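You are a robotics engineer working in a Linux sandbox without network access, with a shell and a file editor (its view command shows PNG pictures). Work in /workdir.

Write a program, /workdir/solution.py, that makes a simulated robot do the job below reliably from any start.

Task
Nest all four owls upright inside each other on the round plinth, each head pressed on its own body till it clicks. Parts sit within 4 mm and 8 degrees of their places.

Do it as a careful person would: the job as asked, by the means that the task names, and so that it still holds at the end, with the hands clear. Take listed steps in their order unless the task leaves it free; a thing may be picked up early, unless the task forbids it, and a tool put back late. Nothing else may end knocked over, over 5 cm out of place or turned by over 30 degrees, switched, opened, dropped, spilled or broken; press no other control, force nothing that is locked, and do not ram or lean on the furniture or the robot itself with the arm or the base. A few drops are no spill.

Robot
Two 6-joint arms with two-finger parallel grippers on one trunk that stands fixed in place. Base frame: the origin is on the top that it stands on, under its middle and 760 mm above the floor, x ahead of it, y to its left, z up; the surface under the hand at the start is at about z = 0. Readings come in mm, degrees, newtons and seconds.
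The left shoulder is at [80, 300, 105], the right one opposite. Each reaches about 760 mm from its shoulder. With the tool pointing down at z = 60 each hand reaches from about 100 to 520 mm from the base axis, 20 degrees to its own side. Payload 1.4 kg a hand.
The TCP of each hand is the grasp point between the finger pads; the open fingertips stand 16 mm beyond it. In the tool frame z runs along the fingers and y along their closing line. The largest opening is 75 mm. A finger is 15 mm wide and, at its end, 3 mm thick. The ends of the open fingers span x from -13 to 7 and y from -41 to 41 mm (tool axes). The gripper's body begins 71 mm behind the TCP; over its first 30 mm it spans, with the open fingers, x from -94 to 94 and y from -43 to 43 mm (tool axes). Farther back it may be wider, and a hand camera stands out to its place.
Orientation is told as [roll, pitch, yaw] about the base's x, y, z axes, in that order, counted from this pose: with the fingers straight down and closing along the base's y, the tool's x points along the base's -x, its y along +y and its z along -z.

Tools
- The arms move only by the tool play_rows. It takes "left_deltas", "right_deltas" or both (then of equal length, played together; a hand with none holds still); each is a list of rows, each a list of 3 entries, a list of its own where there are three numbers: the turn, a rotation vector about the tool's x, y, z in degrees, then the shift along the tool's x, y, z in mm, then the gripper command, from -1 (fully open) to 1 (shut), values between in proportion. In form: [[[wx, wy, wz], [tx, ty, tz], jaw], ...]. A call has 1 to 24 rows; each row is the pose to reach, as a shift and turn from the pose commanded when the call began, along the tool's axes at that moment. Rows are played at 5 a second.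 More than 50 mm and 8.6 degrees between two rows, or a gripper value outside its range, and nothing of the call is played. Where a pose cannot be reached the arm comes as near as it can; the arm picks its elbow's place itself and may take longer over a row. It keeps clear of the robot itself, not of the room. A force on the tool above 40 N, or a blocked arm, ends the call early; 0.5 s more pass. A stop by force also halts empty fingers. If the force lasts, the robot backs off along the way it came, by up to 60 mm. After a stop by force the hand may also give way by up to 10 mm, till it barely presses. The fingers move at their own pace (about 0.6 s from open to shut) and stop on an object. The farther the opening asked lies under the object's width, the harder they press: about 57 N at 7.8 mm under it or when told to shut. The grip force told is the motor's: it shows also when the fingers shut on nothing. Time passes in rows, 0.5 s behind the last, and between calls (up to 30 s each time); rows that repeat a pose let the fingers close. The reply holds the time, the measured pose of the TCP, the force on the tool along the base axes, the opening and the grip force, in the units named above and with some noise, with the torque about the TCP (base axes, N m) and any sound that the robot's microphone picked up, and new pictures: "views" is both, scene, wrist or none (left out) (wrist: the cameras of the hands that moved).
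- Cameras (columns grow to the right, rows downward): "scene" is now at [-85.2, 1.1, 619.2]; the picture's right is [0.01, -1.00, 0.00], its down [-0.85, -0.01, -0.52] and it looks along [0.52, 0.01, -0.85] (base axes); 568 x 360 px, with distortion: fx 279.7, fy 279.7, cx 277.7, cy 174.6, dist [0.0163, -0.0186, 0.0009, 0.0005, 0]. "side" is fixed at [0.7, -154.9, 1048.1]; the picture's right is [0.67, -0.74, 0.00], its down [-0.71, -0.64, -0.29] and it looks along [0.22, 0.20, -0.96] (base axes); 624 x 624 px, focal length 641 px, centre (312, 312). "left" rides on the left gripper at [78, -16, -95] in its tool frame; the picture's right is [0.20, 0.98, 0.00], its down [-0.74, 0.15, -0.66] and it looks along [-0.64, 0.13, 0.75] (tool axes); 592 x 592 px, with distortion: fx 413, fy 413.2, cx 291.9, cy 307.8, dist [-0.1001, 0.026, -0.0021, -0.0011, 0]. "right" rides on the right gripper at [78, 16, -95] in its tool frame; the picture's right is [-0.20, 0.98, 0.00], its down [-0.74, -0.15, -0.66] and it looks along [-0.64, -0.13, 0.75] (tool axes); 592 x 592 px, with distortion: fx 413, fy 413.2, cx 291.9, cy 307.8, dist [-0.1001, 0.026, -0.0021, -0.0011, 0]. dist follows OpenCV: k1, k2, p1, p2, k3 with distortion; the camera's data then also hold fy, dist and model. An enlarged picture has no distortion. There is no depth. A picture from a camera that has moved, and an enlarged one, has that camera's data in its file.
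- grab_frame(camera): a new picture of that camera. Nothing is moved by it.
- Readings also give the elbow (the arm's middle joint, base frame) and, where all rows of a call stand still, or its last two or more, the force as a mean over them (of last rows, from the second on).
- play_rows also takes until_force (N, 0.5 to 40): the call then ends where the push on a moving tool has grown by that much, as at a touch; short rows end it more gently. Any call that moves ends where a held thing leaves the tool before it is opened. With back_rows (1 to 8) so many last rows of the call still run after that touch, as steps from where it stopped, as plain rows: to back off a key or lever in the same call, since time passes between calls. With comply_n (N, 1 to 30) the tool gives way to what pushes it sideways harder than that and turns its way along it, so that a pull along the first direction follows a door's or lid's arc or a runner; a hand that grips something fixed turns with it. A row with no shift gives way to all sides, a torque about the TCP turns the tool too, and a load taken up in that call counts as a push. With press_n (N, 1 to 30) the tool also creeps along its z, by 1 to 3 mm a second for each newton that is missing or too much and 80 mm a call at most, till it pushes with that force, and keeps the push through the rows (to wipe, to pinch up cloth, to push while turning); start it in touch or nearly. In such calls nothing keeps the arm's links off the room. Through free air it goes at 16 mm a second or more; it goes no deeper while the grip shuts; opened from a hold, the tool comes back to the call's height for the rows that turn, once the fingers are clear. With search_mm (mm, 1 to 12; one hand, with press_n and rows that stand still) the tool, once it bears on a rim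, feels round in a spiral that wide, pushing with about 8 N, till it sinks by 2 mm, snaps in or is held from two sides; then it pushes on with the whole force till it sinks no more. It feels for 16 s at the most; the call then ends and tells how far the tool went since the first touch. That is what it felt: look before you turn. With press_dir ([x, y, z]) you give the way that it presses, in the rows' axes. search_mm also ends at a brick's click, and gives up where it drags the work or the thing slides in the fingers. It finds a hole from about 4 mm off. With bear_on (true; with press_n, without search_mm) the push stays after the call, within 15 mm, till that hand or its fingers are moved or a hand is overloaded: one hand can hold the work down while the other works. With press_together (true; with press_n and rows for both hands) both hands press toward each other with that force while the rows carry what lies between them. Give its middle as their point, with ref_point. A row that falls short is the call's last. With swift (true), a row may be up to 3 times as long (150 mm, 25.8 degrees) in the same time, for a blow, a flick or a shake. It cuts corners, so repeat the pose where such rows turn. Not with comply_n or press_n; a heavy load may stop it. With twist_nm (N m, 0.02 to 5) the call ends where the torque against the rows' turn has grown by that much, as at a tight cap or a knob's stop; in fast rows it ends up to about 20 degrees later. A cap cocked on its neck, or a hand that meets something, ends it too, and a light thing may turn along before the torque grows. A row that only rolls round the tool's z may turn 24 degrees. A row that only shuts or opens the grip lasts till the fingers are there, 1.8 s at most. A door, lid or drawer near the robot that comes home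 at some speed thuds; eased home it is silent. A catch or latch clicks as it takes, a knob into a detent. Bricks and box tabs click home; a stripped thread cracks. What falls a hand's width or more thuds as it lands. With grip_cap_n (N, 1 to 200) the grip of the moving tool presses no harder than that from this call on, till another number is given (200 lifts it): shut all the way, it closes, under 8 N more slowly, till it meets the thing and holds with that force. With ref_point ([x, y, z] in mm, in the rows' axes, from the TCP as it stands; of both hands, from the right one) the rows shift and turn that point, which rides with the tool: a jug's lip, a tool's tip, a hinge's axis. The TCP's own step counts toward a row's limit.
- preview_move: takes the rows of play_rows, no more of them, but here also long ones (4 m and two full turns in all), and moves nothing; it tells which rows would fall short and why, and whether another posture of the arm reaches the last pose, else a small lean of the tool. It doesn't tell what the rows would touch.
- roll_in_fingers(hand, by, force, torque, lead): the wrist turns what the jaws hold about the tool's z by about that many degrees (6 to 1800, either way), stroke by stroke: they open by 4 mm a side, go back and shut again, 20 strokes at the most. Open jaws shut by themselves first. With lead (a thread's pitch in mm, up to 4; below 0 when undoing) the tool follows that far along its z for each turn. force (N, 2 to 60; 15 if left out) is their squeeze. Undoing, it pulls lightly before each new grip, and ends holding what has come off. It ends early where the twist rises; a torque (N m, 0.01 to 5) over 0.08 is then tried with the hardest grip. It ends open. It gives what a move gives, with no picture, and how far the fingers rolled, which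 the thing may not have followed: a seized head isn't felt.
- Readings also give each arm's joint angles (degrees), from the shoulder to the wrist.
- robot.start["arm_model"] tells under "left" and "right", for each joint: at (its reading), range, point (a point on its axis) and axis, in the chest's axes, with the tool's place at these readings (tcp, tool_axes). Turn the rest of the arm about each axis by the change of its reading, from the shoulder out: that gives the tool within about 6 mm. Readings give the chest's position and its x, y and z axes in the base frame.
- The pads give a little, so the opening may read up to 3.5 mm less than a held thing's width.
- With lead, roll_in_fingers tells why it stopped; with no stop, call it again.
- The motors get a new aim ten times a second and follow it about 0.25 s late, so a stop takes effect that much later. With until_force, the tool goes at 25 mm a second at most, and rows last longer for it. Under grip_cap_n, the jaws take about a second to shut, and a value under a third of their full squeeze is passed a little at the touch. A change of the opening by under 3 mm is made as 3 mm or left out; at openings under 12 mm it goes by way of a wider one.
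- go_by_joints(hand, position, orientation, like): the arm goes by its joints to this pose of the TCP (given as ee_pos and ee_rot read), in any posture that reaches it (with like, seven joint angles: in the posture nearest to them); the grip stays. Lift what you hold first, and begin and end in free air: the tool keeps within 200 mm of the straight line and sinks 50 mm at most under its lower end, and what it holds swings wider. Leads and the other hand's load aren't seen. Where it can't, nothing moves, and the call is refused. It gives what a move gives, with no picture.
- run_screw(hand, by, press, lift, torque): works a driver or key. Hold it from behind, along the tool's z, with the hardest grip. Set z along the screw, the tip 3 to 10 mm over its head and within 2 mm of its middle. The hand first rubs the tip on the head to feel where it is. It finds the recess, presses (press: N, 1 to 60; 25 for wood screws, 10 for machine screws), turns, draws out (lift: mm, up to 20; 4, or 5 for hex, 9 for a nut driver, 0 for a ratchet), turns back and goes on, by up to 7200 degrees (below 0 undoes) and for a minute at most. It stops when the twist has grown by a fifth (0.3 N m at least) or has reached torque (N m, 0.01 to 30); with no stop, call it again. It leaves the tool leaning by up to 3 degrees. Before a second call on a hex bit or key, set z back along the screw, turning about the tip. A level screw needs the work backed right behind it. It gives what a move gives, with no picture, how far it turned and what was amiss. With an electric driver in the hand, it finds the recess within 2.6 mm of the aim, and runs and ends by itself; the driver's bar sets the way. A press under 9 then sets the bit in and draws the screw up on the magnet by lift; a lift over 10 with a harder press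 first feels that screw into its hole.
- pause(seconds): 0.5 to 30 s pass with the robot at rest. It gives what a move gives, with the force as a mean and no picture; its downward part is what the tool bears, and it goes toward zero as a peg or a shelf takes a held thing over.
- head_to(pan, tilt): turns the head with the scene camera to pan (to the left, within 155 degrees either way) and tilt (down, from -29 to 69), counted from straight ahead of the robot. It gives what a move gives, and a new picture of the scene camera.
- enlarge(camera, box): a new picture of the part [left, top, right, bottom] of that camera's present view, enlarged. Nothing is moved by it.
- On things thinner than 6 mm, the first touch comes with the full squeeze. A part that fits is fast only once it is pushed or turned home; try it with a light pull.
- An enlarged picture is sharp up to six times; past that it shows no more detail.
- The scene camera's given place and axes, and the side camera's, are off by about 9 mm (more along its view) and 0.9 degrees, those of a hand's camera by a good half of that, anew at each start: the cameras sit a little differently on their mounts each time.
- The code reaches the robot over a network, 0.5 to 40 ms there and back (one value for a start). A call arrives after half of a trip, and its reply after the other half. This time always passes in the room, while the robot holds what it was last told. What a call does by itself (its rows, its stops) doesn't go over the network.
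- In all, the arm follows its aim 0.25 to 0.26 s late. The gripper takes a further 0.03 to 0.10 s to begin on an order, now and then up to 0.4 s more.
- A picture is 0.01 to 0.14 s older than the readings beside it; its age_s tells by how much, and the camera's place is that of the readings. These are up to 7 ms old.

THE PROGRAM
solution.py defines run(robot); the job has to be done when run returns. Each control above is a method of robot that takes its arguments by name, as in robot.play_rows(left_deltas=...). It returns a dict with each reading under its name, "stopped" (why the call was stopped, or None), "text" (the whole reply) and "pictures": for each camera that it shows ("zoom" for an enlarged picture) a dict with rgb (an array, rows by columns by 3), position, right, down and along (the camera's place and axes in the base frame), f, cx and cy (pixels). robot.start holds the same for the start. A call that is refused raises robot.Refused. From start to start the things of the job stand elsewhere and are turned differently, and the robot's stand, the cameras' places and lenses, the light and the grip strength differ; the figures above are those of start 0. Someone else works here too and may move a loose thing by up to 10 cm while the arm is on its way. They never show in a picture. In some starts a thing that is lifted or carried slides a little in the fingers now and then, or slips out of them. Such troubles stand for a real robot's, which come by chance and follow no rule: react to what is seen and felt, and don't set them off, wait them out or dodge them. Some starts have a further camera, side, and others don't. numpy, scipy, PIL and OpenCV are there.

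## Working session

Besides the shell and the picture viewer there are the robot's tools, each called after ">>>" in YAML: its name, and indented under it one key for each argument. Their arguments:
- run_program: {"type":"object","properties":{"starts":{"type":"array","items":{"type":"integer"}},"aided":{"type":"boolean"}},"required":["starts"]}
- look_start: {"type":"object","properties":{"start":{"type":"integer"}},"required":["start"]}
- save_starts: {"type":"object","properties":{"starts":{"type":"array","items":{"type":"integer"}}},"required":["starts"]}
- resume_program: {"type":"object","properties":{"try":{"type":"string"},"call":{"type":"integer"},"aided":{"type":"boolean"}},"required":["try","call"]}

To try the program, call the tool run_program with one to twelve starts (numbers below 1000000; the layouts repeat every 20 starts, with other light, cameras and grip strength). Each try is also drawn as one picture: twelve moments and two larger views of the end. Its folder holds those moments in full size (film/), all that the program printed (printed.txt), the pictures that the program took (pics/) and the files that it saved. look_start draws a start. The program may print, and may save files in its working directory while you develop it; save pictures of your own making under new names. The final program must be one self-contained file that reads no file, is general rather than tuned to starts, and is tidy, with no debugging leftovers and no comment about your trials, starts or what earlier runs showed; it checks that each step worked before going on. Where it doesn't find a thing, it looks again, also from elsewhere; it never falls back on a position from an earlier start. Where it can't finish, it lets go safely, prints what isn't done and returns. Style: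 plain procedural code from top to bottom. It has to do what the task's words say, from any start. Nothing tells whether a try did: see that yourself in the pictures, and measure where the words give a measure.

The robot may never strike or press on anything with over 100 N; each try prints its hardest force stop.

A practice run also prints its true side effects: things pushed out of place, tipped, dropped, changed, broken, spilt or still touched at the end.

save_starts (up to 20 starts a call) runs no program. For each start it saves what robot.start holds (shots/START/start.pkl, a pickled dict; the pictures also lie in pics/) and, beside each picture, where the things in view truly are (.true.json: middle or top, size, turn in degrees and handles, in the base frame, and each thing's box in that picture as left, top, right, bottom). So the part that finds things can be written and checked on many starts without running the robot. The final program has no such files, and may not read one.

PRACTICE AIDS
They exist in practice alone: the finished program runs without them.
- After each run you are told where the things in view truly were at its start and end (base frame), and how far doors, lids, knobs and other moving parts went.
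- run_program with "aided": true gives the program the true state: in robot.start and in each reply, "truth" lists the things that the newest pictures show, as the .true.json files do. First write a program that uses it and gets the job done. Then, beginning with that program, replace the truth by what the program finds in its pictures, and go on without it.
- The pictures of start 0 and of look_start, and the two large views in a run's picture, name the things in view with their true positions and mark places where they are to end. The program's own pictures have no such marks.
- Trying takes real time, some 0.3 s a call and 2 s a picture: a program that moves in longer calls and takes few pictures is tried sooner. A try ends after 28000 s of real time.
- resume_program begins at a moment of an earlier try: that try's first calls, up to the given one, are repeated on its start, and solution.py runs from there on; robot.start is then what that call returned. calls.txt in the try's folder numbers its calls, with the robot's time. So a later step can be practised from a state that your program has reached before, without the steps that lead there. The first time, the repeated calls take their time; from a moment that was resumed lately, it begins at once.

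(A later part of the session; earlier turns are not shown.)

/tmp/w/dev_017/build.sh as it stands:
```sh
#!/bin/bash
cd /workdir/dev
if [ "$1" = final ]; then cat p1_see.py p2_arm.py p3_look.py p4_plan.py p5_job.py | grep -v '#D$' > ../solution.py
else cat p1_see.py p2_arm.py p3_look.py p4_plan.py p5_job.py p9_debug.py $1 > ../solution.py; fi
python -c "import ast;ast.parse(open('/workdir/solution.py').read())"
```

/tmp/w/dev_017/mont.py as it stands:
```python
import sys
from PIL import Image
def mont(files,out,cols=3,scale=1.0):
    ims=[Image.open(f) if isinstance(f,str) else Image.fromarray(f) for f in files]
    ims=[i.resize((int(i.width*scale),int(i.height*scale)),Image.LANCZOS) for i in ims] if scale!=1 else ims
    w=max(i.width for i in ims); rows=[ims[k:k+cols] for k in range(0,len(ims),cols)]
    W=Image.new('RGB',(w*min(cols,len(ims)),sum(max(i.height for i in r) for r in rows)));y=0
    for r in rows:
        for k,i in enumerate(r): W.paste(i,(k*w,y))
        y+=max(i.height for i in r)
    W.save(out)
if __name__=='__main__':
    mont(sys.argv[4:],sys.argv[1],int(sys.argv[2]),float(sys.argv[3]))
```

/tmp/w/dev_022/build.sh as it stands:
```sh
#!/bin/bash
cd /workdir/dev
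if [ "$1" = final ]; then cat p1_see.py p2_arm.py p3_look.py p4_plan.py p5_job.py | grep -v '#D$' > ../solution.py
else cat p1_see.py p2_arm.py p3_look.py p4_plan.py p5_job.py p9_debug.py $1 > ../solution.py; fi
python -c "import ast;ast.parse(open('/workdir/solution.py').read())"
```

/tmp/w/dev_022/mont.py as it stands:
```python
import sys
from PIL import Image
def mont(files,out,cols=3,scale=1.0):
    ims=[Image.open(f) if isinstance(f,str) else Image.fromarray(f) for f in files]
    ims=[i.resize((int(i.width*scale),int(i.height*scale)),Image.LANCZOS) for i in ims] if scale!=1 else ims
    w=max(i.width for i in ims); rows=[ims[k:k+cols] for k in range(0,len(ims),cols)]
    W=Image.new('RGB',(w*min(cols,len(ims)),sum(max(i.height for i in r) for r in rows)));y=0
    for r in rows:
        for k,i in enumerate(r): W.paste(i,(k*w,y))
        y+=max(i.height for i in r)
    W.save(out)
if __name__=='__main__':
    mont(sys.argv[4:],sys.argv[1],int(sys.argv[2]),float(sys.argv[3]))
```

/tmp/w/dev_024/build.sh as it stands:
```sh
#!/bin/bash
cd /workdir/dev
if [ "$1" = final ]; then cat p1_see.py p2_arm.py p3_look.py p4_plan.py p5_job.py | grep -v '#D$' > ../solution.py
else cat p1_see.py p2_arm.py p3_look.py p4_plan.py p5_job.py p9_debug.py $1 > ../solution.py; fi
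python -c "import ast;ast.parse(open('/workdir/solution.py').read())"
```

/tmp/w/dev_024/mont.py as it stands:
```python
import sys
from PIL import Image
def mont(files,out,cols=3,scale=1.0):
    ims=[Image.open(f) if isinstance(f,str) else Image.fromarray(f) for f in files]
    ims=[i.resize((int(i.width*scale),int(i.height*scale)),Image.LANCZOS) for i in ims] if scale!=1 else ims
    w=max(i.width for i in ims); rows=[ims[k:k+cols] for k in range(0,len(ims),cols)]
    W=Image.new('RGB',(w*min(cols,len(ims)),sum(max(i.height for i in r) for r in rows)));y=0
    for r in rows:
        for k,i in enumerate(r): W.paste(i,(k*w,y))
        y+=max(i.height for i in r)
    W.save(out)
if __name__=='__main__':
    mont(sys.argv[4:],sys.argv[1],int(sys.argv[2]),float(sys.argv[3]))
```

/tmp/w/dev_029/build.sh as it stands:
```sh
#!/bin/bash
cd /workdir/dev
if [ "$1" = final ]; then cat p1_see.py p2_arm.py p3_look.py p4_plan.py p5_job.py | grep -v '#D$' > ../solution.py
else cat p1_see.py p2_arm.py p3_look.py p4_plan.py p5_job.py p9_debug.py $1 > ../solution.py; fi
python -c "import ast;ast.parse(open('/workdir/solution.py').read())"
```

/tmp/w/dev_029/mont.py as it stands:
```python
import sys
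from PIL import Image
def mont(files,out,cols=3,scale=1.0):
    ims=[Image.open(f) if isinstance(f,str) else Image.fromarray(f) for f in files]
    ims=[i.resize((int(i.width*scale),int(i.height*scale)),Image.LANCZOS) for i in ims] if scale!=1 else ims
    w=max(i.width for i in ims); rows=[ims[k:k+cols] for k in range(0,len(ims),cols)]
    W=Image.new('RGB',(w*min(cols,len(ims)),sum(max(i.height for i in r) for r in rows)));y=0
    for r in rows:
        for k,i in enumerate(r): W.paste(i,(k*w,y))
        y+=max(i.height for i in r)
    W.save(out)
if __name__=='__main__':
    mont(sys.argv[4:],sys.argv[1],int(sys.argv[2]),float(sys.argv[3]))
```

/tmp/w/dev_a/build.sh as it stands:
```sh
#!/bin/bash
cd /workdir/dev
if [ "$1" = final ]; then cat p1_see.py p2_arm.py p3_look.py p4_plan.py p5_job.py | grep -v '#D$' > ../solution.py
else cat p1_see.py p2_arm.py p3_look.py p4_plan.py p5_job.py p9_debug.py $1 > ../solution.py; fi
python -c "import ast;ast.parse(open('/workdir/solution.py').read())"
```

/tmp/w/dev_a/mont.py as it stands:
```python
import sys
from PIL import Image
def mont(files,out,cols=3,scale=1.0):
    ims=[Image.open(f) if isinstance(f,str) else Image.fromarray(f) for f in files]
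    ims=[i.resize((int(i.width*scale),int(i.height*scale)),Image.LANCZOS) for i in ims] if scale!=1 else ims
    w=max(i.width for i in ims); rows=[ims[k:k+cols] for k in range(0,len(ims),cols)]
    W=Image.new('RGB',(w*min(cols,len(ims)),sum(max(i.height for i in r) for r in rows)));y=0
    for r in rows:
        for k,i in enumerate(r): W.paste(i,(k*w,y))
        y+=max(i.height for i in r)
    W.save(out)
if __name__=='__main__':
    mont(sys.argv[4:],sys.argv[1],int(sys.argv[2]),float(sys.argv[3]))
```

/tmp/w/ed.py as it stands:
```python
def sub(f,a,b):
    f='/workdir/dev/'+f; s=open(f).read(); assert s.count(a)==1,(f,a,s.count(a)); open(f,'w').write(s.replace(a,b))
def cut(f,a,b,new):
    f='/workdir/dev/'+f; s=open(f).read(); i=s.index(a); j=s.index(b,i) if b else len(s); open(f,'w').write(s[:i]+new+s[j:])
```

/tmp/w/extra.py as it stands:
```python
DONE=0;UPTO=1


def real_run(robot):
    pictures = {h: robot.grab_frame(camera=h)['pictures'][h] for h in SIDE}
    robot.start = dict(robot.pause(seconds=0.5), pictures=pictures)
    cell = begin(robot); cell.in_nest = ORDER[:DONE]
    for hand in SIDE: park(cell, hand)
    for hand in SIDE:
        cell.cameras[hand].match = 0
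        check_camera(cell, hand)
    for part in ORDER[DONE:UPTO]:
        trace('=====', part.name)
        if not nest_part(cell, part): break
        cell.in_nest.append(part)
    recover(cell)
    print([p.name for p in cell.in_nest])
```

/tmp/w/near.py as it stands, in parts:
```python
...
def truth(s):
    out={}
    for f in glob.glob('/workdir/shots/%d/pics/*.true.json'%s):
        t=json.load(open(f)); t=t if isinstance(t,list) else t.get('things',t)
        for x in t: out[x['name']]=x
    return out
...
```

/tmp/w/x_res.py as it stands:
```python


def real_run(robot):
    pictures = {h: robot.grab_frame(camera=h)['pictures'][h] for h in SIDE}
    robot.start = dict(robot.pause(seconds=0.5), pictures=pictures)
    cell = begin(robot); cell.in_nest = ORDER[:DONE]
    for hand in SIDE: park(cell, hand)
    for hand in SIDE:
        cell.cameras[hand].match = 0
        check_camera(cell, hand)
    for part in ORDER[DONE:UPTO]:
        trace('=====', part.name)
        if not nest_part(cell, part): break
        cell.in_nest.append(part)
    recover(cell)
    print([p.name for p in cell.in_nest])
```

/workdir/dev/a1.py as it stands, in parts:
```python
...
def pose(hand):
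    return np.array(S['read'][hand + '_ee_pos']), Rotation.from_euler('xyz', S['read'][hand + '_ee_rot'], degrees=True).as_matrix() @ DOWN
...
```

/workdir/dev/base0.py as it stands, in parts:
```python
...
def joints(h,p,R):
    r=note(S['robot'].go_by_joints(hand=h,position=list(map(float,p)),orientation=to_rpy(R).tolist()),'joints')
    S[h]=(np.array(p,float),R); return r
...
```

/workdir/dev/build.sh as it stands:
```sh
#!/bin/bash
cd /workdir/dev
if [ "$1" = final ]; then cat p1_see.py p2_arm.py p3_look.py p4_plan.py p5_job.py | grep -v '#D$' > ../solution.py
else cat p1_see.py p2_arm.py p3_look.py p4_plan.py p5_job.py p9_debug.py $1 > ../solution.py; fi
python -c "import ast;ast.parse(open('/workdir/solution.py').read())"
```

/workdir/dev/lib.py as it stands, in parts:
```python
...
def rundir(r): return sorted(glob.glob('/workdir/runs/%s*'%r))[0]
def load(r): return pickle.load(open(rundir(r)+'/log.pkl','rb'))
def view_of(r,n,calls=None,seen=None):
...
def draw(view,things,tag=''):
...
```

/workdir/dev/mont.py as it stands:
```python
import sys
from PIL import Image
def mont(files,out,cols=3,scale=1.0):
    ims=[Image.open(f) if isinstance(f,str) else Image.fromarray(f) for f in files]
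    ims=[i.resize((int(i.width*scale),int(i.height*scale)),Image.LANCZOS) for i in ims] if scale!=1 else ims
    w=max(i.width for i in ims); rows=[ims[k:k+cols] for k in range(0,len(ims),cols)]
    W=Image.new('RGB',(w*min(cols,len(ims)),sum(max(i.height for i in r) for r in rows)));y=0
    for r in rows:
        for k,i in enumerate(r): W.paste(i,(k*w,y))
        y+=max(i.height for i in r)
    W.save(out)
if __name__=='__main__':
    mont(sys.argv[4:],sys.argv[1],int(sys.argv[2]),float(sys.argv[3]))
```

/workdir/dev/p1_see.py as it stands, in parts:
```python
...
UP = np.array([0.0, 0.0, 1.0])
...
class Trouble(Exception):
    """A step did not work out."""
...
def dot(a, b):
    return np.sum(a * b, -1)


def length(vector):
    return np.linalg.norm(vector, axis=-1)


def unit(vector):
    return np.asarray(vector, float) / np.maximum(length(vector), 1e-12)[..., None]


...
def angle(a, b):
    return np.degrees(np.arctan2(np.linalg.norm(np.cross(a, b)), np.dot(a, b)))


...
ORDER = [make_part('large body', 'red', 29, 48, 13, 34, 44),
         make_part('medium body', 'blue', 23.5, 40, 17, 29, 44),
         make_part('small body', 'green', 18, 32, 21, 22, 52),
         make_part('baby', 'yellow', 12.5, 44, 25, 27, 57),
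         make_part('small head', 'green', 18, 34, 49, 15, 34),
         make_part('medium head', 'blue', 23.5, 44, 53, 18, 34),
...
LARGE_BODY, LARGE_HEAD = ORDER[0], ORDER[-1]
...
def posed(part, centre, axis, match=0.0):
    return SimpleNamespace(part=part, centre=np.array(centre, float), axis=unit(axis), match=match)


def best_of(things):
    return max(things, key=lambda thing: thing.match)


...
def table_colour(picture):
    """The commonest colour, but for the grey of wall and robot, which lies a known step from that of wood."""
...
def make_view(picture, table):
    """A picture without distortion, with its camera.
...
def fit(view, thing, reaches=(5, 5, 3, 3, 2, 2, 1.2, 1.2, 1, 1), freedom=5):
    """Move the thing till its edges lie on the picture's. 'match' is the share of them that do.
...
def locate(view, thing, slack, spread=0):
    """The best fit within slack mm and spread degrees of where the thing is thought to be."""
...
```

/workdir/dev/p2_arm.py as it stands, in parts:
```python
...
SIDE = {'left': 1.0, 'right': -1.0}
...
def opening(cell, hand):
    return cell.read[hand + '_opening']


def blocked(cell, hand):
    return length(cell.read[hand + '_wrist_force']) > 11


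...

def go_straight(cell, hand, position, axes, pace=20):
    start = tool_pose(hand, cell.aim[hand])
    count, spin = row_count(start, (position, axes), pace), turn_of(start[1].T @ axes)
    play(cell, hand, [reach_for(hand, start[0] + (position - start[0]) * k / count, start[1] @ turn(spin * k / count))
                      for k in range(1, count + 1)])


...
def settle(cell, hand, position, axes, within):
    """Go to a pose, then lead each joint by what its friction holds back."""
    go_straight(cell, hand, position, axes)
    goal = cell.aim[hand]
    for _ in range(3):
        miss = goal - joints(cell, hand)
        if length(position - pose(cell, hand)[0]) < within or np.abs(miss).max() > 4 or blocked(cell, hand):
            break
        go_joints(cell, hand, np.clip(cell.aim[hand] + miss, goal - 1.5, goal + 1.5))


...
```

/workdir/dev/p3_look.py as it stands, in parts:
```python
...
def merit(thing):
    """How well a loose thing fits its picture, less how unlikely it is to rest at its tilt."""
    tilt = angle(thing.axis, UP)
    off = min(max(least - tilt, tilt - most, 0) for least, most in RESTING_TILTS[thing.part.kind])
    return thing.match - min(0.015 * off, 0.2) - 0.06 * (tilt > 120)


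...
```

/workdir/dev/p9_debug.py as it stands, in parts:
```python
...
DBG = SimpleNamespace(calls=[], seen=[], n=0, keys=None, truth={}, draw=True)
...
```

>>> resume_program:
  try: "041_start1385"
  call: 42
  aided: true

```text
start 1385: the program ran to its end; ended at 199 s after 179 calls; force stops 0; side effects: none; picture: runs/044_start1385/film.png
truly, at the start (base frame, mm): large owl body middle [329.0, -316.0, 32.0], turned 113.0 degrees; medium owl body middle [238.0, -216.0, 28.0], turned 85.0 degrees; small owl body middle [356.0, -213.0, 24.0], turned -113.0 degrees; baby owl middle [249.0, -312.0, 30.0], turned -23.0 degrees; large owl head middle [250.0, 267.0, 35.0], turned 38.0 degrees; medium owl head middle [249.0, 100.0, 30.0], turned 76.0 degrees; small owl head middle [227.0, 173.0, 25.0], turned 47.0 degrees; milk jug middle [445.0, 355.0, 50.0], turned -170.0 degrees; owl body board middle [303.0, -222.0, 4.0], turned -90.0 degrees; leaflet middle [594.0, -251.0, 133.0], turned -85.0 degrees; teapot lid middle [599.0, 233.0, 129.0], turned 110.0 degrees; teapot middle [600.0, 230.0, 59.0], turned 110.0 degrees; owl head board middle [239.0, 167.0, 4.0], turned -91.0 degrees; kettle middle [507.0, 503.0, 114.0], turned 165.0 degrees; kettle base middle [537.0, 495.0, 12.0], turned 165.0 degrees; poetry book middle [350.0, -560.0, 33.0], turned 85.0 degrees
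truly, at the end (base frame, mm): large owl body middle [300.0, -40.0, 37.0], turned -136.0 degrees; medium owl body middle [238.0, -216.0, 28.0], turned 85.0 degrees; small owl body middle [356.0, -213.0, 24.0], turned -113.0 degrees; baby owl middle [249.0, -312.0, 30.0], turned -23.0 degrees; large owl head middle [250.0, 267.0, 35.0], turned 38.0 degrees; medium owl head middle [249.0, 100.0, 30.0], turned 76.0 degrees; small owl head middle [227.0, 173.0, 25.0], turned 47.0 degrees; water jug middle [290.0, 570.0, 105.0], turned 110.0 degrees; kettle lid middle [534.0, 496.0, 215.0], turned to -0.0 degrees (shut 0.0, open 82.0); milk jug middle [445.0, 355.0, 50.0], turned -170.0 degrees; kettle middle [507.0, 503.0, 114.0], turned 165.0 degrees; poetry book middle [350.0, -560.0, 33.0], turned 85.0 degrees; travel book middle [350.0, -560.0, 12.0], turned 98.0 degrees; owl body board middle [303.0, -222.0, 4.0], turned -90.0 degrees; kettle switch middle [509.0, 603.0, 38.0], turned to 0.0 degrees (shut 0.0, open 14.0); owl head board middle [239.0, 167.0, 4.0], turned -91.0 degrees
truly, parts that move: kettle lid turns from 0 (shut) to 82 (open) degrees: -0 at the start, -0 to -0 on the way, -0 at the end; kettle switch turns from 0 (shut) to 14 (open) degrees: 0 at the start, 0 to 0 on the way, 0 at the end
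['large body']
```

```bash
cd /workdir; R=runs/044_start1385; grep -v "lead" $R/trace.txt | head -50 | cut -c1-200; python dev/mont.py /tmp/w/m.png 4 0.62 $(for n in $(grep -E "again|follow" $R/trace.txt | head -8 | awk '{printf "%03d\n",$1}'); do echo $R/v$n.jpg; done)
```

```text
3 camera left [-4.3 -2.1 5.1] 0.98
3 camera right [6.0 -1.3 5.1] 0.98
12 camera left [-4.5 -1.9 5.0] 0.91
18 camera right [6.3 -1.7 5.1] 0.91
18 ===== large body
25    spot far 0.99 paper 0 plinth [311.8 -38.8 15.5] [-0.01 -0.00 1.00] m 0.95
25    spot far 0.99 paper 0 plinth [312.9 -39.0 14.0] [-0.02 -0.01 1.00] m 0.90
26    spot far 0.98 paper 0 large body [257.4 266.2 37.2] [0.08 0.03 -1.00] m 0.69
27    spot far 1.00 paper 0 large body [258.6 -403.1 26.3] [0.00 0.01 -1.00] m 0.81
28   thing large body [260.0 -404.0 24.0] tilt 179 m 0.81 true [243.0, -402.0, 24.0] 180
28   thing plinth [316.0 -39.0 9.0] tilt 0 m 0.00 true [300.0, -40.0, 9.0] 0
30 grip right cost 0.3 + 31.6 lean 150 q [-13.0 27.0 104.0 75.0 103.0 -25.0] [67.0 -20.0 156.0 -8.0 71.0 -14.0] stopover [140.0 0.0 29.2] [0.00 0.99 -0.11]
33    again large body [234.4 -398.6 30.7] [-0.10 0.03 -0.99] m 0.81
37    again large body [234.4 -398.0 28.5] [-0.10 0.03 -0.99] m 0.86
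41    follow large body [240.4 -398.8 32.7] [-0.11 0.04 -0.99] m 0.93
45    follow large body [244.5 -399.8 34.3] [-0.09 0.05 -0.99] m 0.95
46 pinch miss [0.50 0.16 0.23]
49    follow large body [250.6 -402.1 118.5] [0.23 -0.05 -0.97] m 0.97
49 held [2.1 -0.2 9.8] [-0.48 0.01 0.88] open 56.60
62 down at [3.3 6.1 -13.1] [-0.1, -0.2, 2.0]
76    spot far 1.00 paper 0 large body [110.1 17.9 31.3] [0.00 1.00 0.00] m 0.98
76   thing large body [109.0 18.0 33.0] tilt 90 m 0.98 true [124.0, 12.0, 28.0] 90
76   thing plinth [290.0 -33.0 9.0] tilt 0 m 0.00 true [300.0, -40.0, 9.0] 0
78 preview left hand would fall short: row 2, 4, 5, 6, 7, 8 (row 2: the arm would meet the robot's body; short by 100.0 m
80 grip left cost 0.2 + 13.5 lean -44 q [75.0 -25.0 153.0 8.0 79.0 -11.0] [5.0 33.0 101.0 66.0 54.0 59.0] stopover [340.1 140.1 24.0] [-0.03 -0.06 1.00]
83    again large body [127.9 7.7 29.4] [0.00 1.00 0.00] m 0.83
87    follow large body [126.0 8.2 31.4] [0.02 1.00 -0.00] m 0.65
90    follow large body [126.5 8.7 30.2] [-0.02 1.00 0.02] m 0.70
94 pinch miss [-0.44 -0.33 0.78]
97    follow large body [127.5 11.8 112.4] [0.00 1.00 0.06] m 0.73
97 held [0.9 0.4 12.9] [0.68 -0.01 -0.73] open 57.10
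108 down at [0.4 -1.1 3.0] [-0.1, -0.2, 2.5]
124    spot far 0.99 paper 0 large body [347.8 142.0 32.6] [-0.01 -0.00 1.00] m 0.88
124   thing large body [351.0 143.0 28.0] tilt 1 m 0.88 true [345.0, 145.0, 24.0] 0
124   thing plinth [309.0 -43.0 9.0] tilt 0 m 0.00 true [300.0, -40.0, 9.0] 0
126 grip left cost -0.5 + 0.0 lean 18 q [29.0 7.0 114.0 40.0 90.0 -2.0] [54.0 27.0 86.0 49.0 88.0 -6.0]  [308.6 -43.0 37.5] [0.00 -0.00 1.00]
129    again large body [347.3 144.9 22.6] [0.00 -0.01 1.00] m 0.94
133    follow large body [347.2 144.4 22.5] [0.00 -0.01 1.00] m 0.91
138    follow large body [346.4 143.8 23.4] [-0.00 -0.00 1.00] m 0.88
139 pinch miss [0.37 -0.12 -0.38]
142    follow large body [346.9 144.2 103.9] [0.01 -0.01 1.00] m 0.83
142 held [2.1 0.0 20.3] [-0.28 -0.01 -0.96] open 56.10
148    nest foot 80.7 off [-14.7 39.8] tilt 0.8 m 0.82 0.88 base [302.1 -41.5 10.4] [-0.01 0.01]
150    nest foot 48.4 off [3.0 -1.4] tilt 4.7 m 0.87 0.87 base [302.0 -42.4 9.9] [-0.00 0.00]
156 steer to 21 by [-3.0 1.4 -27.4]
157    nest foot 18.9 off [-0.76 0.28] tilt 1.2 m 0.87 0.94 base [302.5 -42.3 10.2] [0.00 0.01]
160 steer to 21 by [0.8 -0.3 2.1]
161    nest foot 19.0 off [0.36 -0.10] tilt 1.4 m 0.87 0.92 base [302.4 -42.2 10.8] [0.00 0.01]
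163 steer to 13.50 by [-0.4 0.1 -5.5]
164    nest foot 14.2 off [0.10 0.34] tilt 1.0 m 0.90 0.90 base [302.3 -42.3 10.2] [0.00 0.01]
```

View /tmp/w/m.png

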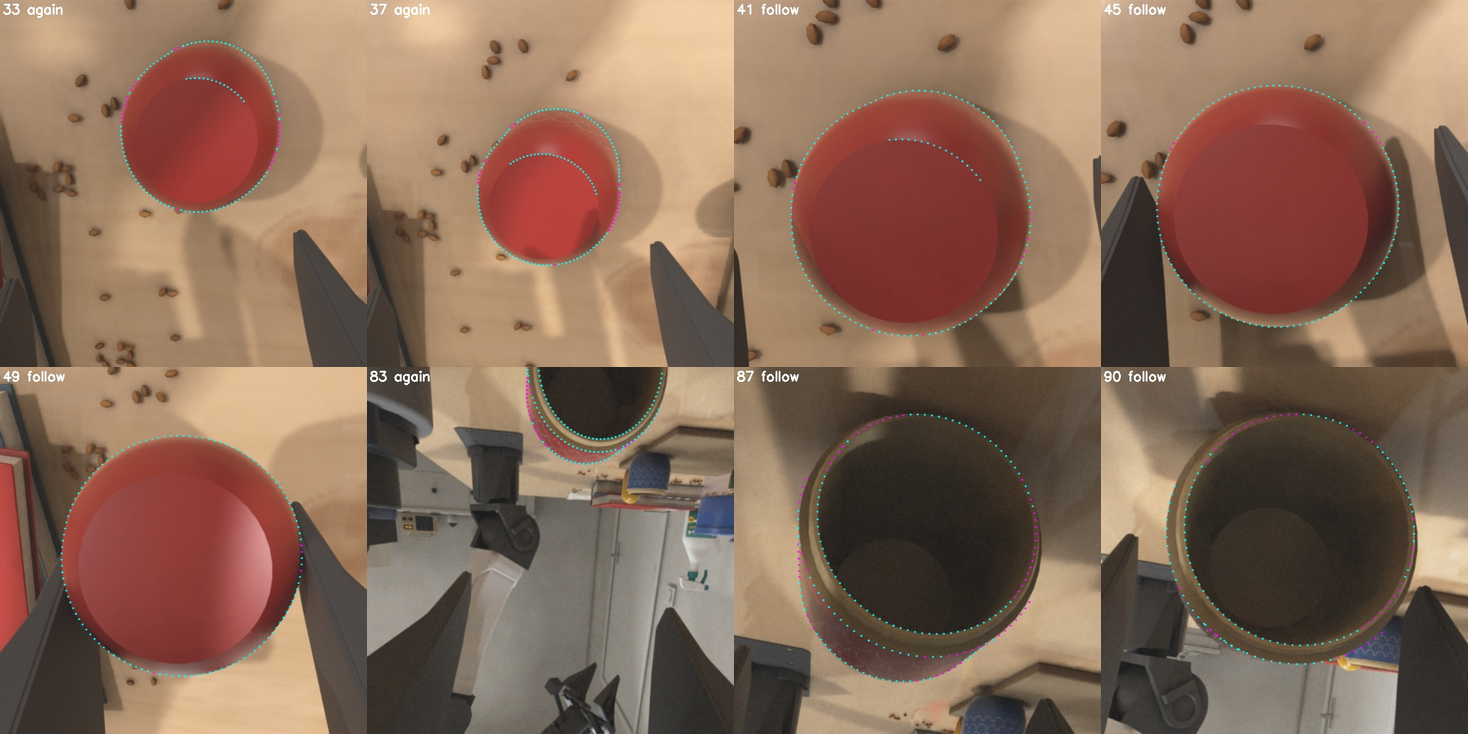

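```bash
cd /workdir; cat > /tmp/w/x_peek.py <<'EOF'


def real_run(robot):
    for cam in ('right', 'left', 'scene'):
        r = robot.grab_frame(camera=cam)
    cell = SimpleNamespace(read=robot.pause(seconds=0.5))
    for h in SIDE: print(h, pose(cell, h)[0], 'z', pose(cell, h)[1][:, 2], 'y', pose(cell, h)[1][:, 1], joints(cell, h).round(), opening(cell, h), cell.read[h + '_wrist_force'])
    print({k: (t['centre'], t['tilt']) for k, t in DBG.truth.items() if k in [p.name for p in ORDER]})
EOF
dev/build.sh /tmp/w/x_peek.py
```

```text
(no output)
```

>>> resume_program:
  try: "041_start1385"
  call: 57
  aided: true

```text
start 1385: the program ran to its end; ended at 52 s after 4 calls; force stops 0; side effects: none; picture: runs/045_start1385/film.png
truly, at the start (base frame, mm): large owl body middle [329.0, -316.0, 32.0], turned 113.0 degrees; medium owl body middle [238.0, -216.0, 28.0], turned 85.0 degrees; small owl body middle [356.0, -213.0, 24.0], turned -113.0 degrees; baby owl middle [249.0, -312.0, 30.0], turned -23.0 degrees; large owl head middle [250.0, 267.0, 35.0], turned 38.0 degrees; medium owl head middle [249.0, 100.0, 30.0], turned 76.0 degrees; small owl head middle [227.0, 173.0, 25.0], turned 47.0 degrees; milk jug middle [445.0, 355.0, 50.0], turned -170.0 degrees; owl body board middle [303.0, -222.0, 4.0], turned -90.0 degrees; leaflet middle [594.0, -251.0, 133.0], turned -85.0 degrees; teapot lid middle [599.0, 233.0, 129.0], turned 110.0 degrees; teapot middle [600.0, 230.0, 59.0], turned 110.0 degrees; owl head board middle [239.0, 167.0, 4.0], turned -91.0 degrees; kettle middle [507.0, 503.0, 114.0], turned 165.0 degrees; kettle base middle [537.0, 495.0, 12.0], turned 165.0 degrees; poetry book middle [350.0, -560.0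, 33.0], turned 85.0 degrees
truly, at the end (base frame, mm): large owl body middle [243.0, -402.0, 24.0], turned 172.0 degrees; medium owl body middle [238.0, -216.0, 28.0], turned 85.0 degrees; small owl body middle [356.0, -213.0, 24.0], turned -113.0 degrees; baby owl middle [249.0, -312.0, 30.0], turned -23.0 degrees; large owl head middle [250.0, 267.0, 35.0], turned 38.0 degrees; medium owl head middle [249.0, 100.0, 30.0], turned 76.0 degrees; small owl head middle [227.0, 173.0, 25.0], turned 47.0 degrees; poetry book middle [350.0, -560.0, 33.0], turned 85.0 degrees; owl body board middle [303.0, -222.0, 4.0], turned -90.0 degrees; travel book middle [350.0, -560.0, 12.0], turned 98.0 degrees; water jug middle [290.0, 570.0, 105.0], turned 110.0 degrees; kettle lid middle [534.0, 496.0, 215.0], turned to -0.0 degrees (shut 0.0, open 82.0); milk jug middle [445.0, 355.0, 50.0], turned -170.0 degrees; kettle middle [507.0, 503.0, 114.0], turned 165.0 degrees; leaflet middle [594.0, -251.0, 133.0], turned -85.0 degrees; owl plinth middle [300.0, -40.0, 9.0], turned -90.0 degrees
truly, parts that move: kettle lid turns from 0 (shut) to 82 (open) degrees: -0 at the start, -0 to -0 on the way, -0 at the end; kettle switch turns from 0 (shut) to 14 (open) degrees: 0 at the start, 0 to 0 on the way, 0 at the end
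left [273.2 422.7 359.6] z [ 0.7   0.41 -0.58] y [-0.5   0.86  0.  ] [-30. -25.  80.  71.  90.   0.] 75.0 [0.6, -0.9, 0.2]
right [ 240.2 -397.5  121.2] z [-0.25 -0.17 -0.95] y [-0.24  0.97 -0.11] [-13.   3. 107.  82. 103. -25.] 75.0 [0.2, -0.2, 0.5]
{'large body': ([243.0, -402.0, 24.0], 180), 'medium body': ([238.0, -216.0, 28.0], 0), 'small body': ([356.0, -213.0, 24.0], 0), 'baby': ([249.0, -312.0, 30.0], 0), 'large head': ([250.0, 267.0, 35.0], 0), 'medium head': ([249.0, 100.0, 30.0], 0), 'small head': ([227.0, 173.0, 25.0], 0)}
```

>>> resume_program:
  try: "041_start1385"
  call: 102
  aided: true

```text
start 1385: the program ran to its end; ended at 90 s after 4 calls; force stops 0; side effects: none; picture: runs/046_start1385/film.png
truly, at the start (base frame, mm): large owl body middle [329.0, -316.0, 32.0], turned 113.0 degrees; medium owl body middle [238.0, -216.0, 28.0], turned 85.0 degrees; small owl body middle [356.0, -213.0, 24.0], turned -113.0 degrees; baby owl middle [249.0, -312.0, 30.0], turned -23.0 degrees; large owl head middle [250.0, 267.0, 35.0], turned 38.0 degrees; medium owl head middle [249.0, 100.0, 30.0], turned 76.0 degrees; small owl head middle [227.0, 173.0, 25.0], turned 47.0 degrees; milk jug middle [445.0, 355.0, 50.0], turned -170.0 degrees; owl body board middle [303.0, -222.0, 4.0], turned -90.0 degrees; leaflet middle [594.0, -251.0, 133.0], turned -85.0 degrees; teapot lid middle [599.0, 233.0, 129.0], turned 110.0 degrees; teapot middle [600.0, 230.0, 59.0], turned 110.0 degrees; owl head board middle [239.0, 167.0, 4.0], turned -91.0 degrees; kettle middle [507.0, 503.0, 114.0], turned 165.0 degrees; kettle base middle [537.0, 495.0, 12.0], turned 165.0 degrees; poetry book middle [350.0, -560.0, 33.0], turned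 85.0 degrees
truly, at the end (base frame, mm): 
truly, parts that move: kettle lid turns from 0 (shut) to 82 (open) degrees: -0 at the start, -0 to -0 on the way, -0 at the end
left [273.2 422.7 359.6] z [ 0.7   0.41 -0.58] y [-0.5   0.86  0.  ] [-30. -25.  80.  71.  90.   0.] 75.0 [0.6, -0.9, 0.2]
right [ 246.7 -400.9   78.3] z [-0.41  0.11 -0.91] y [ 0.26  0.96 -0.  ] [-24.  20. 101.  84.  94.  -8.] 74.8 [-1.8, 0.3, -0.5]
{}
```

```bash
cd /workdir; ls runs/045*/pics/*.png runs/046*/pics/*.png; cat > /tmp/w/a45.py <<'EOF'
import sys; sys.path.insert(0,'/workdir/dev')
from lib import *
from mont import mont
ims=[]
for r in ('045','046'):
    f=sorted(glob.glob(rundir(r)+'/pics/*right.png'))[-1]
    p=dict(json.load(open(f[:-3]+'json')),rgb=cv2.imread(f)[...,::-1]); v=make_view(p,table_colour(p))
    calls,_=load(r); c=SimpleNamespace(read=calls[-1][2]); v.position=v.position+pose(c,'right')[1]@[6,-1.5,5.1]
    g=posed(LARGE_BODY,[240,-400,28],-UP); s=locate(v,g,25); sight=unit(s.centre-v.position)
    print(r,'sight',sight)
    alts=[s]+[fit(v,posed(s.part,s.centre,a),(5,3,3,2,2,1.2,1.2,1)) for a in (s.axis-2*dot(s.axis,sight)*sight,2*dot(s.axis,sight)*sight-s.axis,-s.axis)]
    for a in alts: print('  ',a.centre,a.axis,'tilt %.0f match %.2f merit %.2f'%(angle(a.axis,UP),a.match,merit(a)))
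    ims+=[draw(v,[s])]
    ims+=[cv2.imread(sorted(glob.glob(rundir(r)+'/pics/*scene.png'))[-1])[...,::-1].copy()]
mont(ims,'/tmp/w/m.png',4,0.65)
EOF
python /tmp/w/a45.py
```

```text
runs/045_start1385/pics/068_zoom.png
runs/045_start1385/pics/069_right.png
runs/045_start1385/pics/070_left.png
runs/045_start1385/pics/071_scene.png
runs/046_start1385/pics/121_zoom.png
runs/046_start1385/pics/122_right.png
runs/046_start1385/pics/123_left.png
runs/046_start1385/pics/124_scene.png
045 sight [ 0.26 -0.06 -0.96]
   [ 234.87 -397.87   26.3 ] [-0.11  0.03 -0.99] tilt 174 match 0.82 merit 0.76
   [ 235.02 -398.54   30.66] [-0.57  0.12  0.81] tilt 35 match 0.33 merit 0.33
   [ 234.28 -398.41   27.3 ] [ 0.59 -0.12 -0.8 ] tilt 143 match 0.34 merit 0.08
   [ 234.35 -397.83   21.4 ] [ 0.29 -0.07  0.95] tilt 18 match 0.41 merit 0.41
046 sight [ 0.16 -0.13 -0.98]
   [ 240.04 -397.6    31.26] [-0.08  0.05 -1.  ] tilt 174 match 0.79 merit 0.73
   [ 241.58 -398.41   34.11] [-0.35  0.24  0.91] tilt 25 match 0.30 merit 0.30
   [ 241.13 -398.28   31.21] [ 0.4  -0.26 -0.88] tilt 151 match 0.36 merit 0.10
   [ 239.5  -397.39   28.17] [ 0.11 -0.1   0.99] tilt 8 match 0.38 merit 0.38
```

View /tmp/w/m.png

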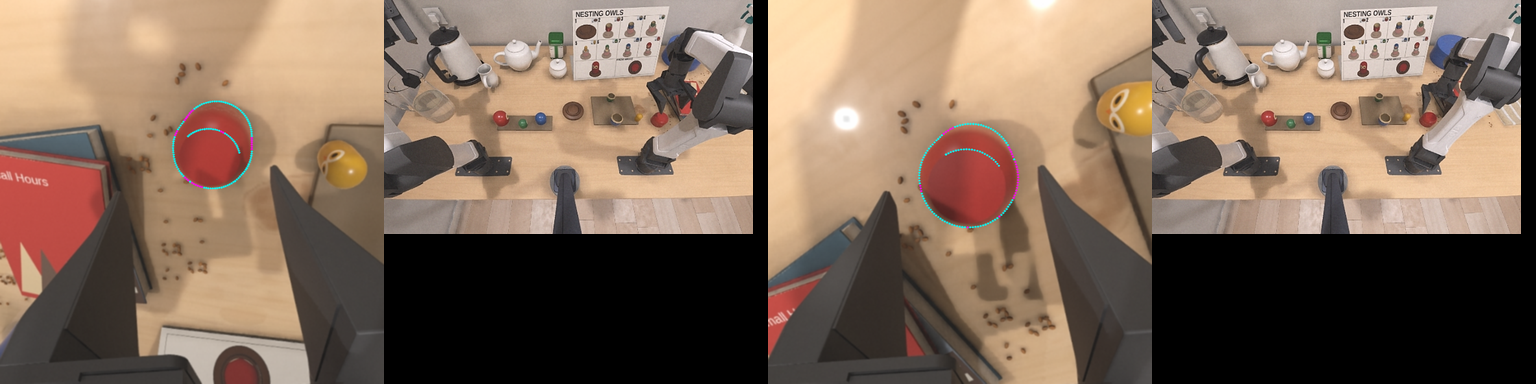

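```bash
cd /workdir; cat > /tmp/w/x_peek.py <<'EOF'


def real_run(robot):
    print(robot.start['text'][:200].replace('\n', ' | '))
    for cam in ('right', 'scene'):
        r = robot.grab_frame(camera=cam)
    robot.enlarge(camera='scene', box=[350, 70, 540, 230])
    cell = SimpleNamespace(read=robot.pause(seconds=0.5))
    for h in ['right']: print(h, pose(cell, h)[0], 'z', pose(cell, h)[1][:, 2], 'y', pose(cell, h)[1][:, 1], joints(cell, h).round(), opening(cell, h), cell.read[h + '_wrist_force'], cell.read[h + '_wrist_torque'])
    print({k: (t['centre'], t['tilt']) for k, t in DBG.truth.items() if k in ['large body']})
EOF
dev/build.sh /tmp/w/x_peek.py
```

```text
(no output)
```

>>> resume_program:
  try: "041_start1385"
  call: 104
  aided: true

```text
start 1385: the program ran to its end; ended at 92 s after 4 calls; force stops 1, the hardest at 40 N; side effects: none; picture: runs/047_start1385/film.png
truly, at the start (base frame, mm): large owl body middle [329.0, -316.0, 32.0], turned 113.0 degrees; medium owl body middle [238.0, -216.0, 28.0], turned 85.0 degrees; small owl body middle [356.0, -213.0, 24.0], turned -113.0 degrees; baby owl middle [249.0, -312.0, 30.0], turned -23.0 degrees; large owl head middle [250.0, 267.0, 35.0], turned 38.0 degrees; medium owl head middle [249.0, 100.0, 30.0], turned 76.0 degrees; small owl head middle [227.0, 173.0, 25.0], turned 47.0 degrees; milk jug middle [445.0, 355.0, 50.0], turned -170.0 degrees; owl body board middle [303.0, -222.0, 4.0], turned -90.0 degrees; leaflet middle [594.0, -251.0, 133.0], turned -85.0 degrees; teapot lid middle [599.0, 233.0, 129.0], turned 110.0 degrees; teapot middle [600.0, 230.0, 59.0], turned 110.0 degrees; owl head board middle [239.0, 167.0, 4.0], turned -91.0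 degrees; kettle middle [507.0, 503.0, 114.0], turned 165.0 degrees; kettle base middle [537.0, 495.0, 12.0], turned 165.0 degrees; poetry book middle [350.0, -560.0, 33.0], turned 85.0 degrees
truly, at the end (base frame, mm): 
clock: 91.3 | left_ee_pos: [273.1, 422.6, 359.3] | left_ee_rot: [0.1, -54.5, 30.1] | left_wrist_force: [0.6, -0.1, 0.1] | left_wrist_torque: [0.0, 0.01, -0.01] | left_opening: 75.0 | left_grasp_force: 0.0 | left_jo
right [ 248.  -401.3   51.6] z [-0.53  0.16 -0.83] y [0.26 0.96 0.02] [-24.  30.  99.  85.  94.  -8.] 74.8 [-0.1, -0.1, -0.2] [0.02, 0.05, -0.02]
{}
```

>>> resume_program:
  try: "041_start1385"
  call: 75
  aided: true

```text
start 1385: the program ran to its end; ended at 65 s after 4 calls; force stops 0; side effects: owl body0 is still touched; picture: runs/048_start1385/film.png
truly, at the start (base frame, mm): large owl body middle [329.0, -316.0, 32.0], turned 113.0 degrees; medium owl body middle [238.0, -216.0, 28.0], turned 85.0 degrees; small owl body middle [356.0, -213.0, 24.0], turned -113.0 degrees; baby owl middle [249.0, -312.0, 30.0], turned -23.0 degrees; large owl head middle [250.0, 267.0, 35.0], turned 38.0 degrees; medium owl head middle [249.0, 100.0, 30.0], turned 76.0 degrees; small owl head middle [227.0, 173.0, 25.0], turned 47.0 degrees; milk jug middle [445.0, 355.0, 50.0], turned -170.0 degrees; owl body board middle [303.0, -222.0, 4.0], turned -90.0 degrees; leaflet middle [594.0, -251.0, 133.0], turned -85.0 degrees; teapot lid middle [599.0, 233.0, 129.0], turned 110.0 degrees; teapot middle [600.0, 230.0, 59.0], turned 110.0 degrees; owl head board middle [239.0, 167.0, 4.0], turned -91.0 degrees; kettle middle [507.0, 503.0, 114.0], turned 165.0 degrees; kettle base middle [537.0, 495.0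, 12.0], turned 165.0 degrees; poetry book middle [350.0, -560.0, 33.0], turned 85.0 degrees
truly, at the end (base frame, mm): large owl body middle [242.0, -403.0, 26.0], turned 169.0 degrees; medium owl body middle [238.0, -216.0, 28.0], turned 85.0 degrees; small owl body middle [356.0, -213.0, 24.0], turned -113.0 degrees; baby owl middle [249.0, -312.0, 30.0], turned -23.0 degrees; large owl head middle [250.0, 267.0, 35.0], turned 38.0 degrees; medium owl head middle [249.0, 100.0, 30.0], turned 76.0 degrees; small owl head middle [227.0, 173.0, 25.0], turned 47.0 degrees; owl body board middle [303.0, -222.0, 4.0], turned -90.0 degrees; poetry book middle [350.0, -560.0, 33.0], turned 85.0 degrees; travel book middle [350.0, -560.0, 12.0], turned 98.0 degrees; water jug middle [290.0, 570.0, 105.0], turned 110.0 degrees; kettle lid middle [534.0, 496.0, 215.0], turned to -0.0 degrees (shut 0.0, open 82.0); owl plinth middle [300.0, -40.0, 9.0], turned -90.0 degrees; milk jug middle [445.0, 355.0, 50.0], turned -170.0 degrees; leaflet middle [594.0, -251.0, 133.0], turned -85.0 degrees; kettle middle [507.0, 503.0, 114.0], turned 165.0 degrees
truly, parts that move: kettle lid turns from 0 (shut) to 82 (open) degrees: -0 at the start, -0 to -0 on the way, -0 at the end
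clock: 63.7 | left_ee_pos: [273.1, 422.6, 359.3] | left_ee_rot: [0.1, -54.5, 30.1] | left_wrist_force: [0.6, -0.1, 0.1] | left_mean force: [0.05, -0.08, -0.03] | left_wrist_torque: [0.0, 0.02, -0.01] | left_openi
right [ 250.8 -399.1   37.4] z [-0.4  -0.39 -0.83] y [-0.26  0.92 -0.3 ] [ -6.  20. 115.  69. 115. -12.] 61.9 [0.9, 1.1, -0.3] [0.06, -0.01, 0.01]
{'large body': ([242.0, -403.0, 26.0], 176)}
```

```bash
cd /workdir; python dev/mont.py /tmp/w/m.png 4 0.66 runs/047*/pics/*right.png runs/047*/pics/*zoom.png runs/048*/pics/*right.png runs/048*/pics/*zoom.png; cat > /tmp/w/a46.py <<'EOF'
import sys; sys.path.insert(0,'/workdir/dev')
from lib import *
def pic(f): return dict(json.load(open(f[:-3]+'json')),rgb=cv2.imread(f)[...,::-1])
r='046'
tab=table_colour(pic(rundir(r)+'/pics/122_right.png')); v=make_view(pic(rundir(r)+'/pics/121_zoom.png'),tab)
calls,_=load(r); c=SimpleNamespace(read=calls[-1][2]); v.position=v.position+pose(c,'right')[1]@[6,-1.5,5.1]
for c0 in ([234,-398,28],[235,-398,26],[233,-396,30],[236,-397,30]):
    s=fit(v,posed(LARGE_BODY,c0,[-0.1,0.04,-1])); print(s.centre,s.axis,s.match)
EOF
python /tmp/w/a46.py
```

```text
[ 239.3  -397.16   27.31] [-0.06  0.02 -1.  ] 0.5138541447351035
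[ 239.89 -397.61   31.85] [-0.09  0.05 -1.  ] 0.9302621485842756
[ 241.17 -397.24   30.71] [ 0.39 -0.07 -0.92] 0.3571123406979202
[ 239.89 -397.61   31.85] [-0.09  0.05 -1.  ] 0.9302621485842756
```

View /tmp/w/m.png

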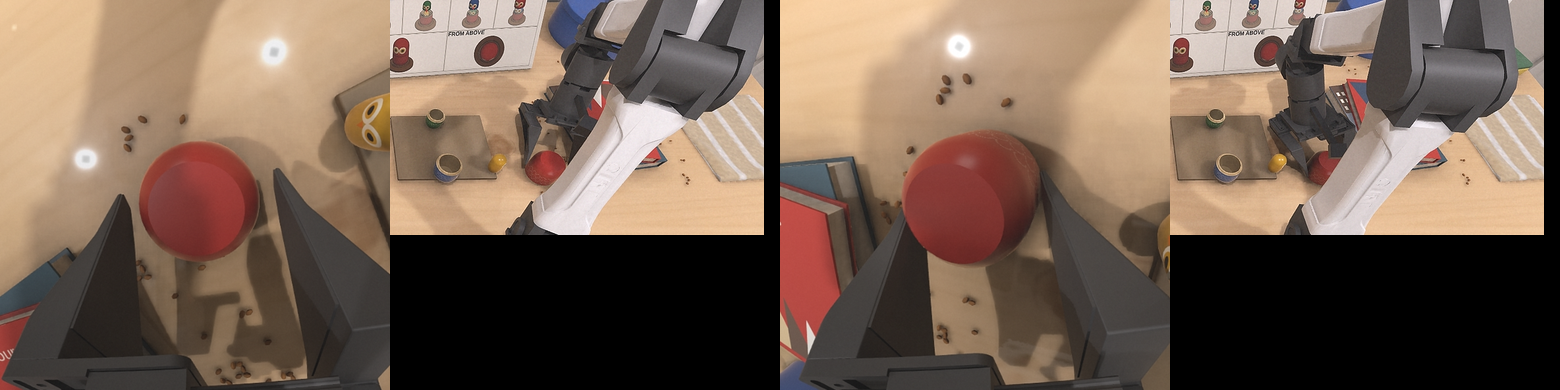

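```bash
cd /workdir; cat > /tmp/w/t_follow.py <<'EOF'
import sys; sys.path.insert(0,'/workdir/dev')
from lib import *
def pic(f): return dict(json.load(open(f[:-3]+'json')),rgb=cv2.imread(f)[...,::-1])
def old(view,thing):
    end_on = thing.part.kind != 'body' and angle(thing.axis, view.position - thing.centre) < 25
    seen = fit(view, thing, freedom=3 if end_on else 5)
    if seen.match < (0.45 if end_on else 0.7):
        seen = best_of([seen, locate(view, thing, 15, 30)])
    return seen
def new(view,thing):
    end_on = thing.part.kind != 'body' and angle(thing.axis, view.position - thing.centre) < 25
    found = [fit(view, start, freedom=3 if end_on else 5) for start in (thing, fit(view, thing, (8, 5, 5, 3, 2), 3))]
    if best_of(found).match < (0.45 if end_on else 0.7):
        found += [locate(view, thing, 15, spread) for spread in (0, 30)]
    return max(found, key=lambda seen: seen.match - min(angle(seen.axis, thing.axis) / 150, 0.15))
cases=[]
if len(sys.argv)<3:
    r='046'
    tab=table_colour(pic(rundir(r)+'/pics/122_right.png')); v=make_view(pic(rundir(r)+'/pics/121_zoom.png'),tab)
    calls,_=load(r); c=SimpleNamespace(read=calls[-1][2]); v.position=v.position+pose(c,'right')[1]@[6,-1.5,5.1]
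    cases.append(('046',v,posed(LARGE_BODY,[239.89,-397.61,31.85],[-0.09,0.05,-1])))
for r in sys.argv[1].split(','):
    calls,seen=load(r)
    for n,tag,_,_ in seen:
        if tag=='follow':
            v,th=view_of(r,n,calls,seen); cases.append((r+':%d'%n,v,th[0]))
rng=np.random.default_rng(0)
for name,v,ref in cases:
    res={old:[],new:[]}
    for _ in range(12):
        prior=posed(ref.part,ref.centre+rng.normal(size=3)*3.5,ref.axis+rng.normal(size=3)*0.04)
        for f in res:
            s=f(v,prior); res[f].append((angle(s.axis,ref.axis),length(s.centre-ref.centre)))
    print(name,ref.part.name,'view %.0f'%angle(ref.axis,v.position-ref.centre),*['| bad %d worst %.0f deg %.1f mm'%(sum(a>8 or d>3 for a,d in x),*np.max(x,0)) for x in res.values()],flush=True)
EOF
export OMP_NUM_THREADS=1 OPENBLAS_NUM_THREADS=1; (python /tmp/w/t_follow.py 042 x > /tmp/w/n1.txt 2>&1 &) ; time python /tmp/w/t_follow.py 044; sleep 20; cat /tmp/w/n1.txt
```

```text
046 large body view 163 | bad 1 worst 10 deg 12.4 mm | bad 0 worst 0 deg 0.0 mm
044:41 large body view 166 | bad 0 worst 0 deg 0.0 mm | bad 0 worst 0 deg 0.0 mm
044:45 large body view 167 | bad 1 worst 17 deg 1.8 mm | bad 0 worst 0 deg 0.0 mm
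044:49 large body view 167 | bad 2 worst 17 deg 1.7 mm | bad 0 worst 0 deg 0.0 mm
044:87 large body view 26 | bad 0 worst 0 deg 0.0 mm | bad 0 worst 0 deg 0.0 mm
044:90 large body view 13 | bad 0 worst 0 deg 0.0 mm | bad 0 worst 0 deg 0.0 mm
044:97 large body view 11 | bad 0 worst 0 deg 0.0 mm | bad 0 worst 0 deg 0.2 mm
044:133 large body view 38 | bad 0 worst 0 deg 0.0 mm | bad 0 worst 0 deg 0.0 mm
044:138 large body view 48 | bad 0 worst 0 deg 0.0 mm | bad 0 worst 0 deg 0.0 mm
044:142 large body view 49 | bad 0 worst 0 deg 0.1 mm | bad 0 worst 0 deg 0.1 mm
042:23 baby view 142 | bad 0 worst 0 deg 0.0 mm | bad 0 worst 0 deg 0.0 mm
042:28 baby view 153 | bad 0 worst 0 deg 0.0 mm | bad 0 worst 0 deg 0.0 mm
042:41 baby view 157 | bad 1 worst 21 deg 5.2 mm | bad 0 worst 0 deg 0.0 mm
042:80 baby view 94 | bad 6 worst 10 deg 0.7 mm | bad 1 worst 10 deg 0.7 mm
042:83 baby view 96 | bad 1 worst 11 deg 0.6 mm | bad 0 worst 1 deg 0.3 mm
042:87 baby view 98 | bad 5 worst 8 deg 0.5 mm | bad 5 worst 8 deg 0.5 mm
042:122 baby view 39 | bad 0 worst 0 deg 0.0 mm | bad 0 worst 0 deg 0.0 mm
042:126 baby view 52 | bad 0 worst 0 deg 0.0 mm | bad 0 worst 0 deg 0.0 mm
042:138 baby view 54 | bad 0 worst 1 deg 1.0 mm | bad 0 worst 2 deg 1.2 mm
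042:192 small head view 42 | bad 0 worst 0 deg 0.0 mm | bad 0 worst 0 deg 0.0 mm
042:197 small head view 52 | bad 0 worst 0 deg 0.0 mm | bad 0 worst 0 deg 0.0 mm
042:201 small head view 54 | bad 0 worst 0 deg 0.0 mm | bad 0 worst 0 deg 0.0 mm
042:261 medium head view 42 | bad 0 worst 0 deg 0.0 mm | bad 0 worst 0 deg 0.0 mm
042:265 medium head view 54 | bad 0 worst 0 deg 0.0 mm | bad 0 worst 0 deg 0.0 mm
042:269 medium head view 56 | bad 0 worst 0 deg 0.0 mm | bad 0 worst 0 deg 0.0 mm
042:370 large head view 52 | bad 0 worst 0 deg 0.0 mm | bad 0 worst 0 deg 0.0 mm
042:375 large head view 60 | bad 0 worst 0 deg 0.0 mm | bad 0 worst 0 deg 0.0 mm
042:388 large head view 61 | bad 0 worst 0 deg 0.0 mm | bad 0 worst 0 deg 0.0 mm
real	0m36.637s
user	0m35.996s
sys	0m0.150s
```

```bash
cd /workdir; python - <<'EOF'
exec(open('/tmp/w/ed.py').read())
f='p5_job.py'
sub(f,'''    seen = fit(view, thing, freedom=3 if end_on else 5)
    if seen.match < (0.45 if end_on else 0.7):
        seen = best_of([seen, locate(view, thing, 15, 30)])
''','''    found = [fit(view, start, freedom=3 if end_on else 5) for start in (thing, fit(view, thing, (8, 5, 5, 3, 2), 3))]
    if best_of(found).match < (0.45 if end_on else 0.7):
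        found += [locate(view, thing, 15, spread) for spread in (0, 30)]
    seen = max(found, key=lambda other: other.match - min(angle(other.axis, thing.axis) / 150, 0.15))
''')
f='p2_arm.py'
sub(f,'def go_straight(cell, hand, position, axes, pace=20):','def go_straight(cell, hand, position, axes, pace=9):')
sub(f,'''        if length(position - pose(cell, hand)[0]) < within or np.abs(miss).max() > 4 or blocked(cell, hand):
            break
''','''        if length(position - pose(cell, hand)[0]) < within:
            break
        if np.abs(miss).max() > 4 or blocked(cell, hand):
            raise Trouble('something is in the way of the %s hand' % hand)
''')
EOF
grep -n "go_straight\|settle(" dev/p[1-5]*.py; (echo "DONE=1;UPTO=2"; cat /tmp/w/x_res.py) > /tmp/w/extra.py; dev/build.sh /tmp/w/extra.py
```

```text
dev/p2_arm.py:137:def go_straight(cell, hand, position, axes, pace=9):
dev/p2_arm.py:155:def settle(cell, hand, position, axes, within):
dev/p2_arm.py:157:    go_straight(cell, hand, position, axes)
dev/p5_job.py:143:            settle(cell, hand, *tool_pose(hand, above(hand, tool, height)), within=3)
```

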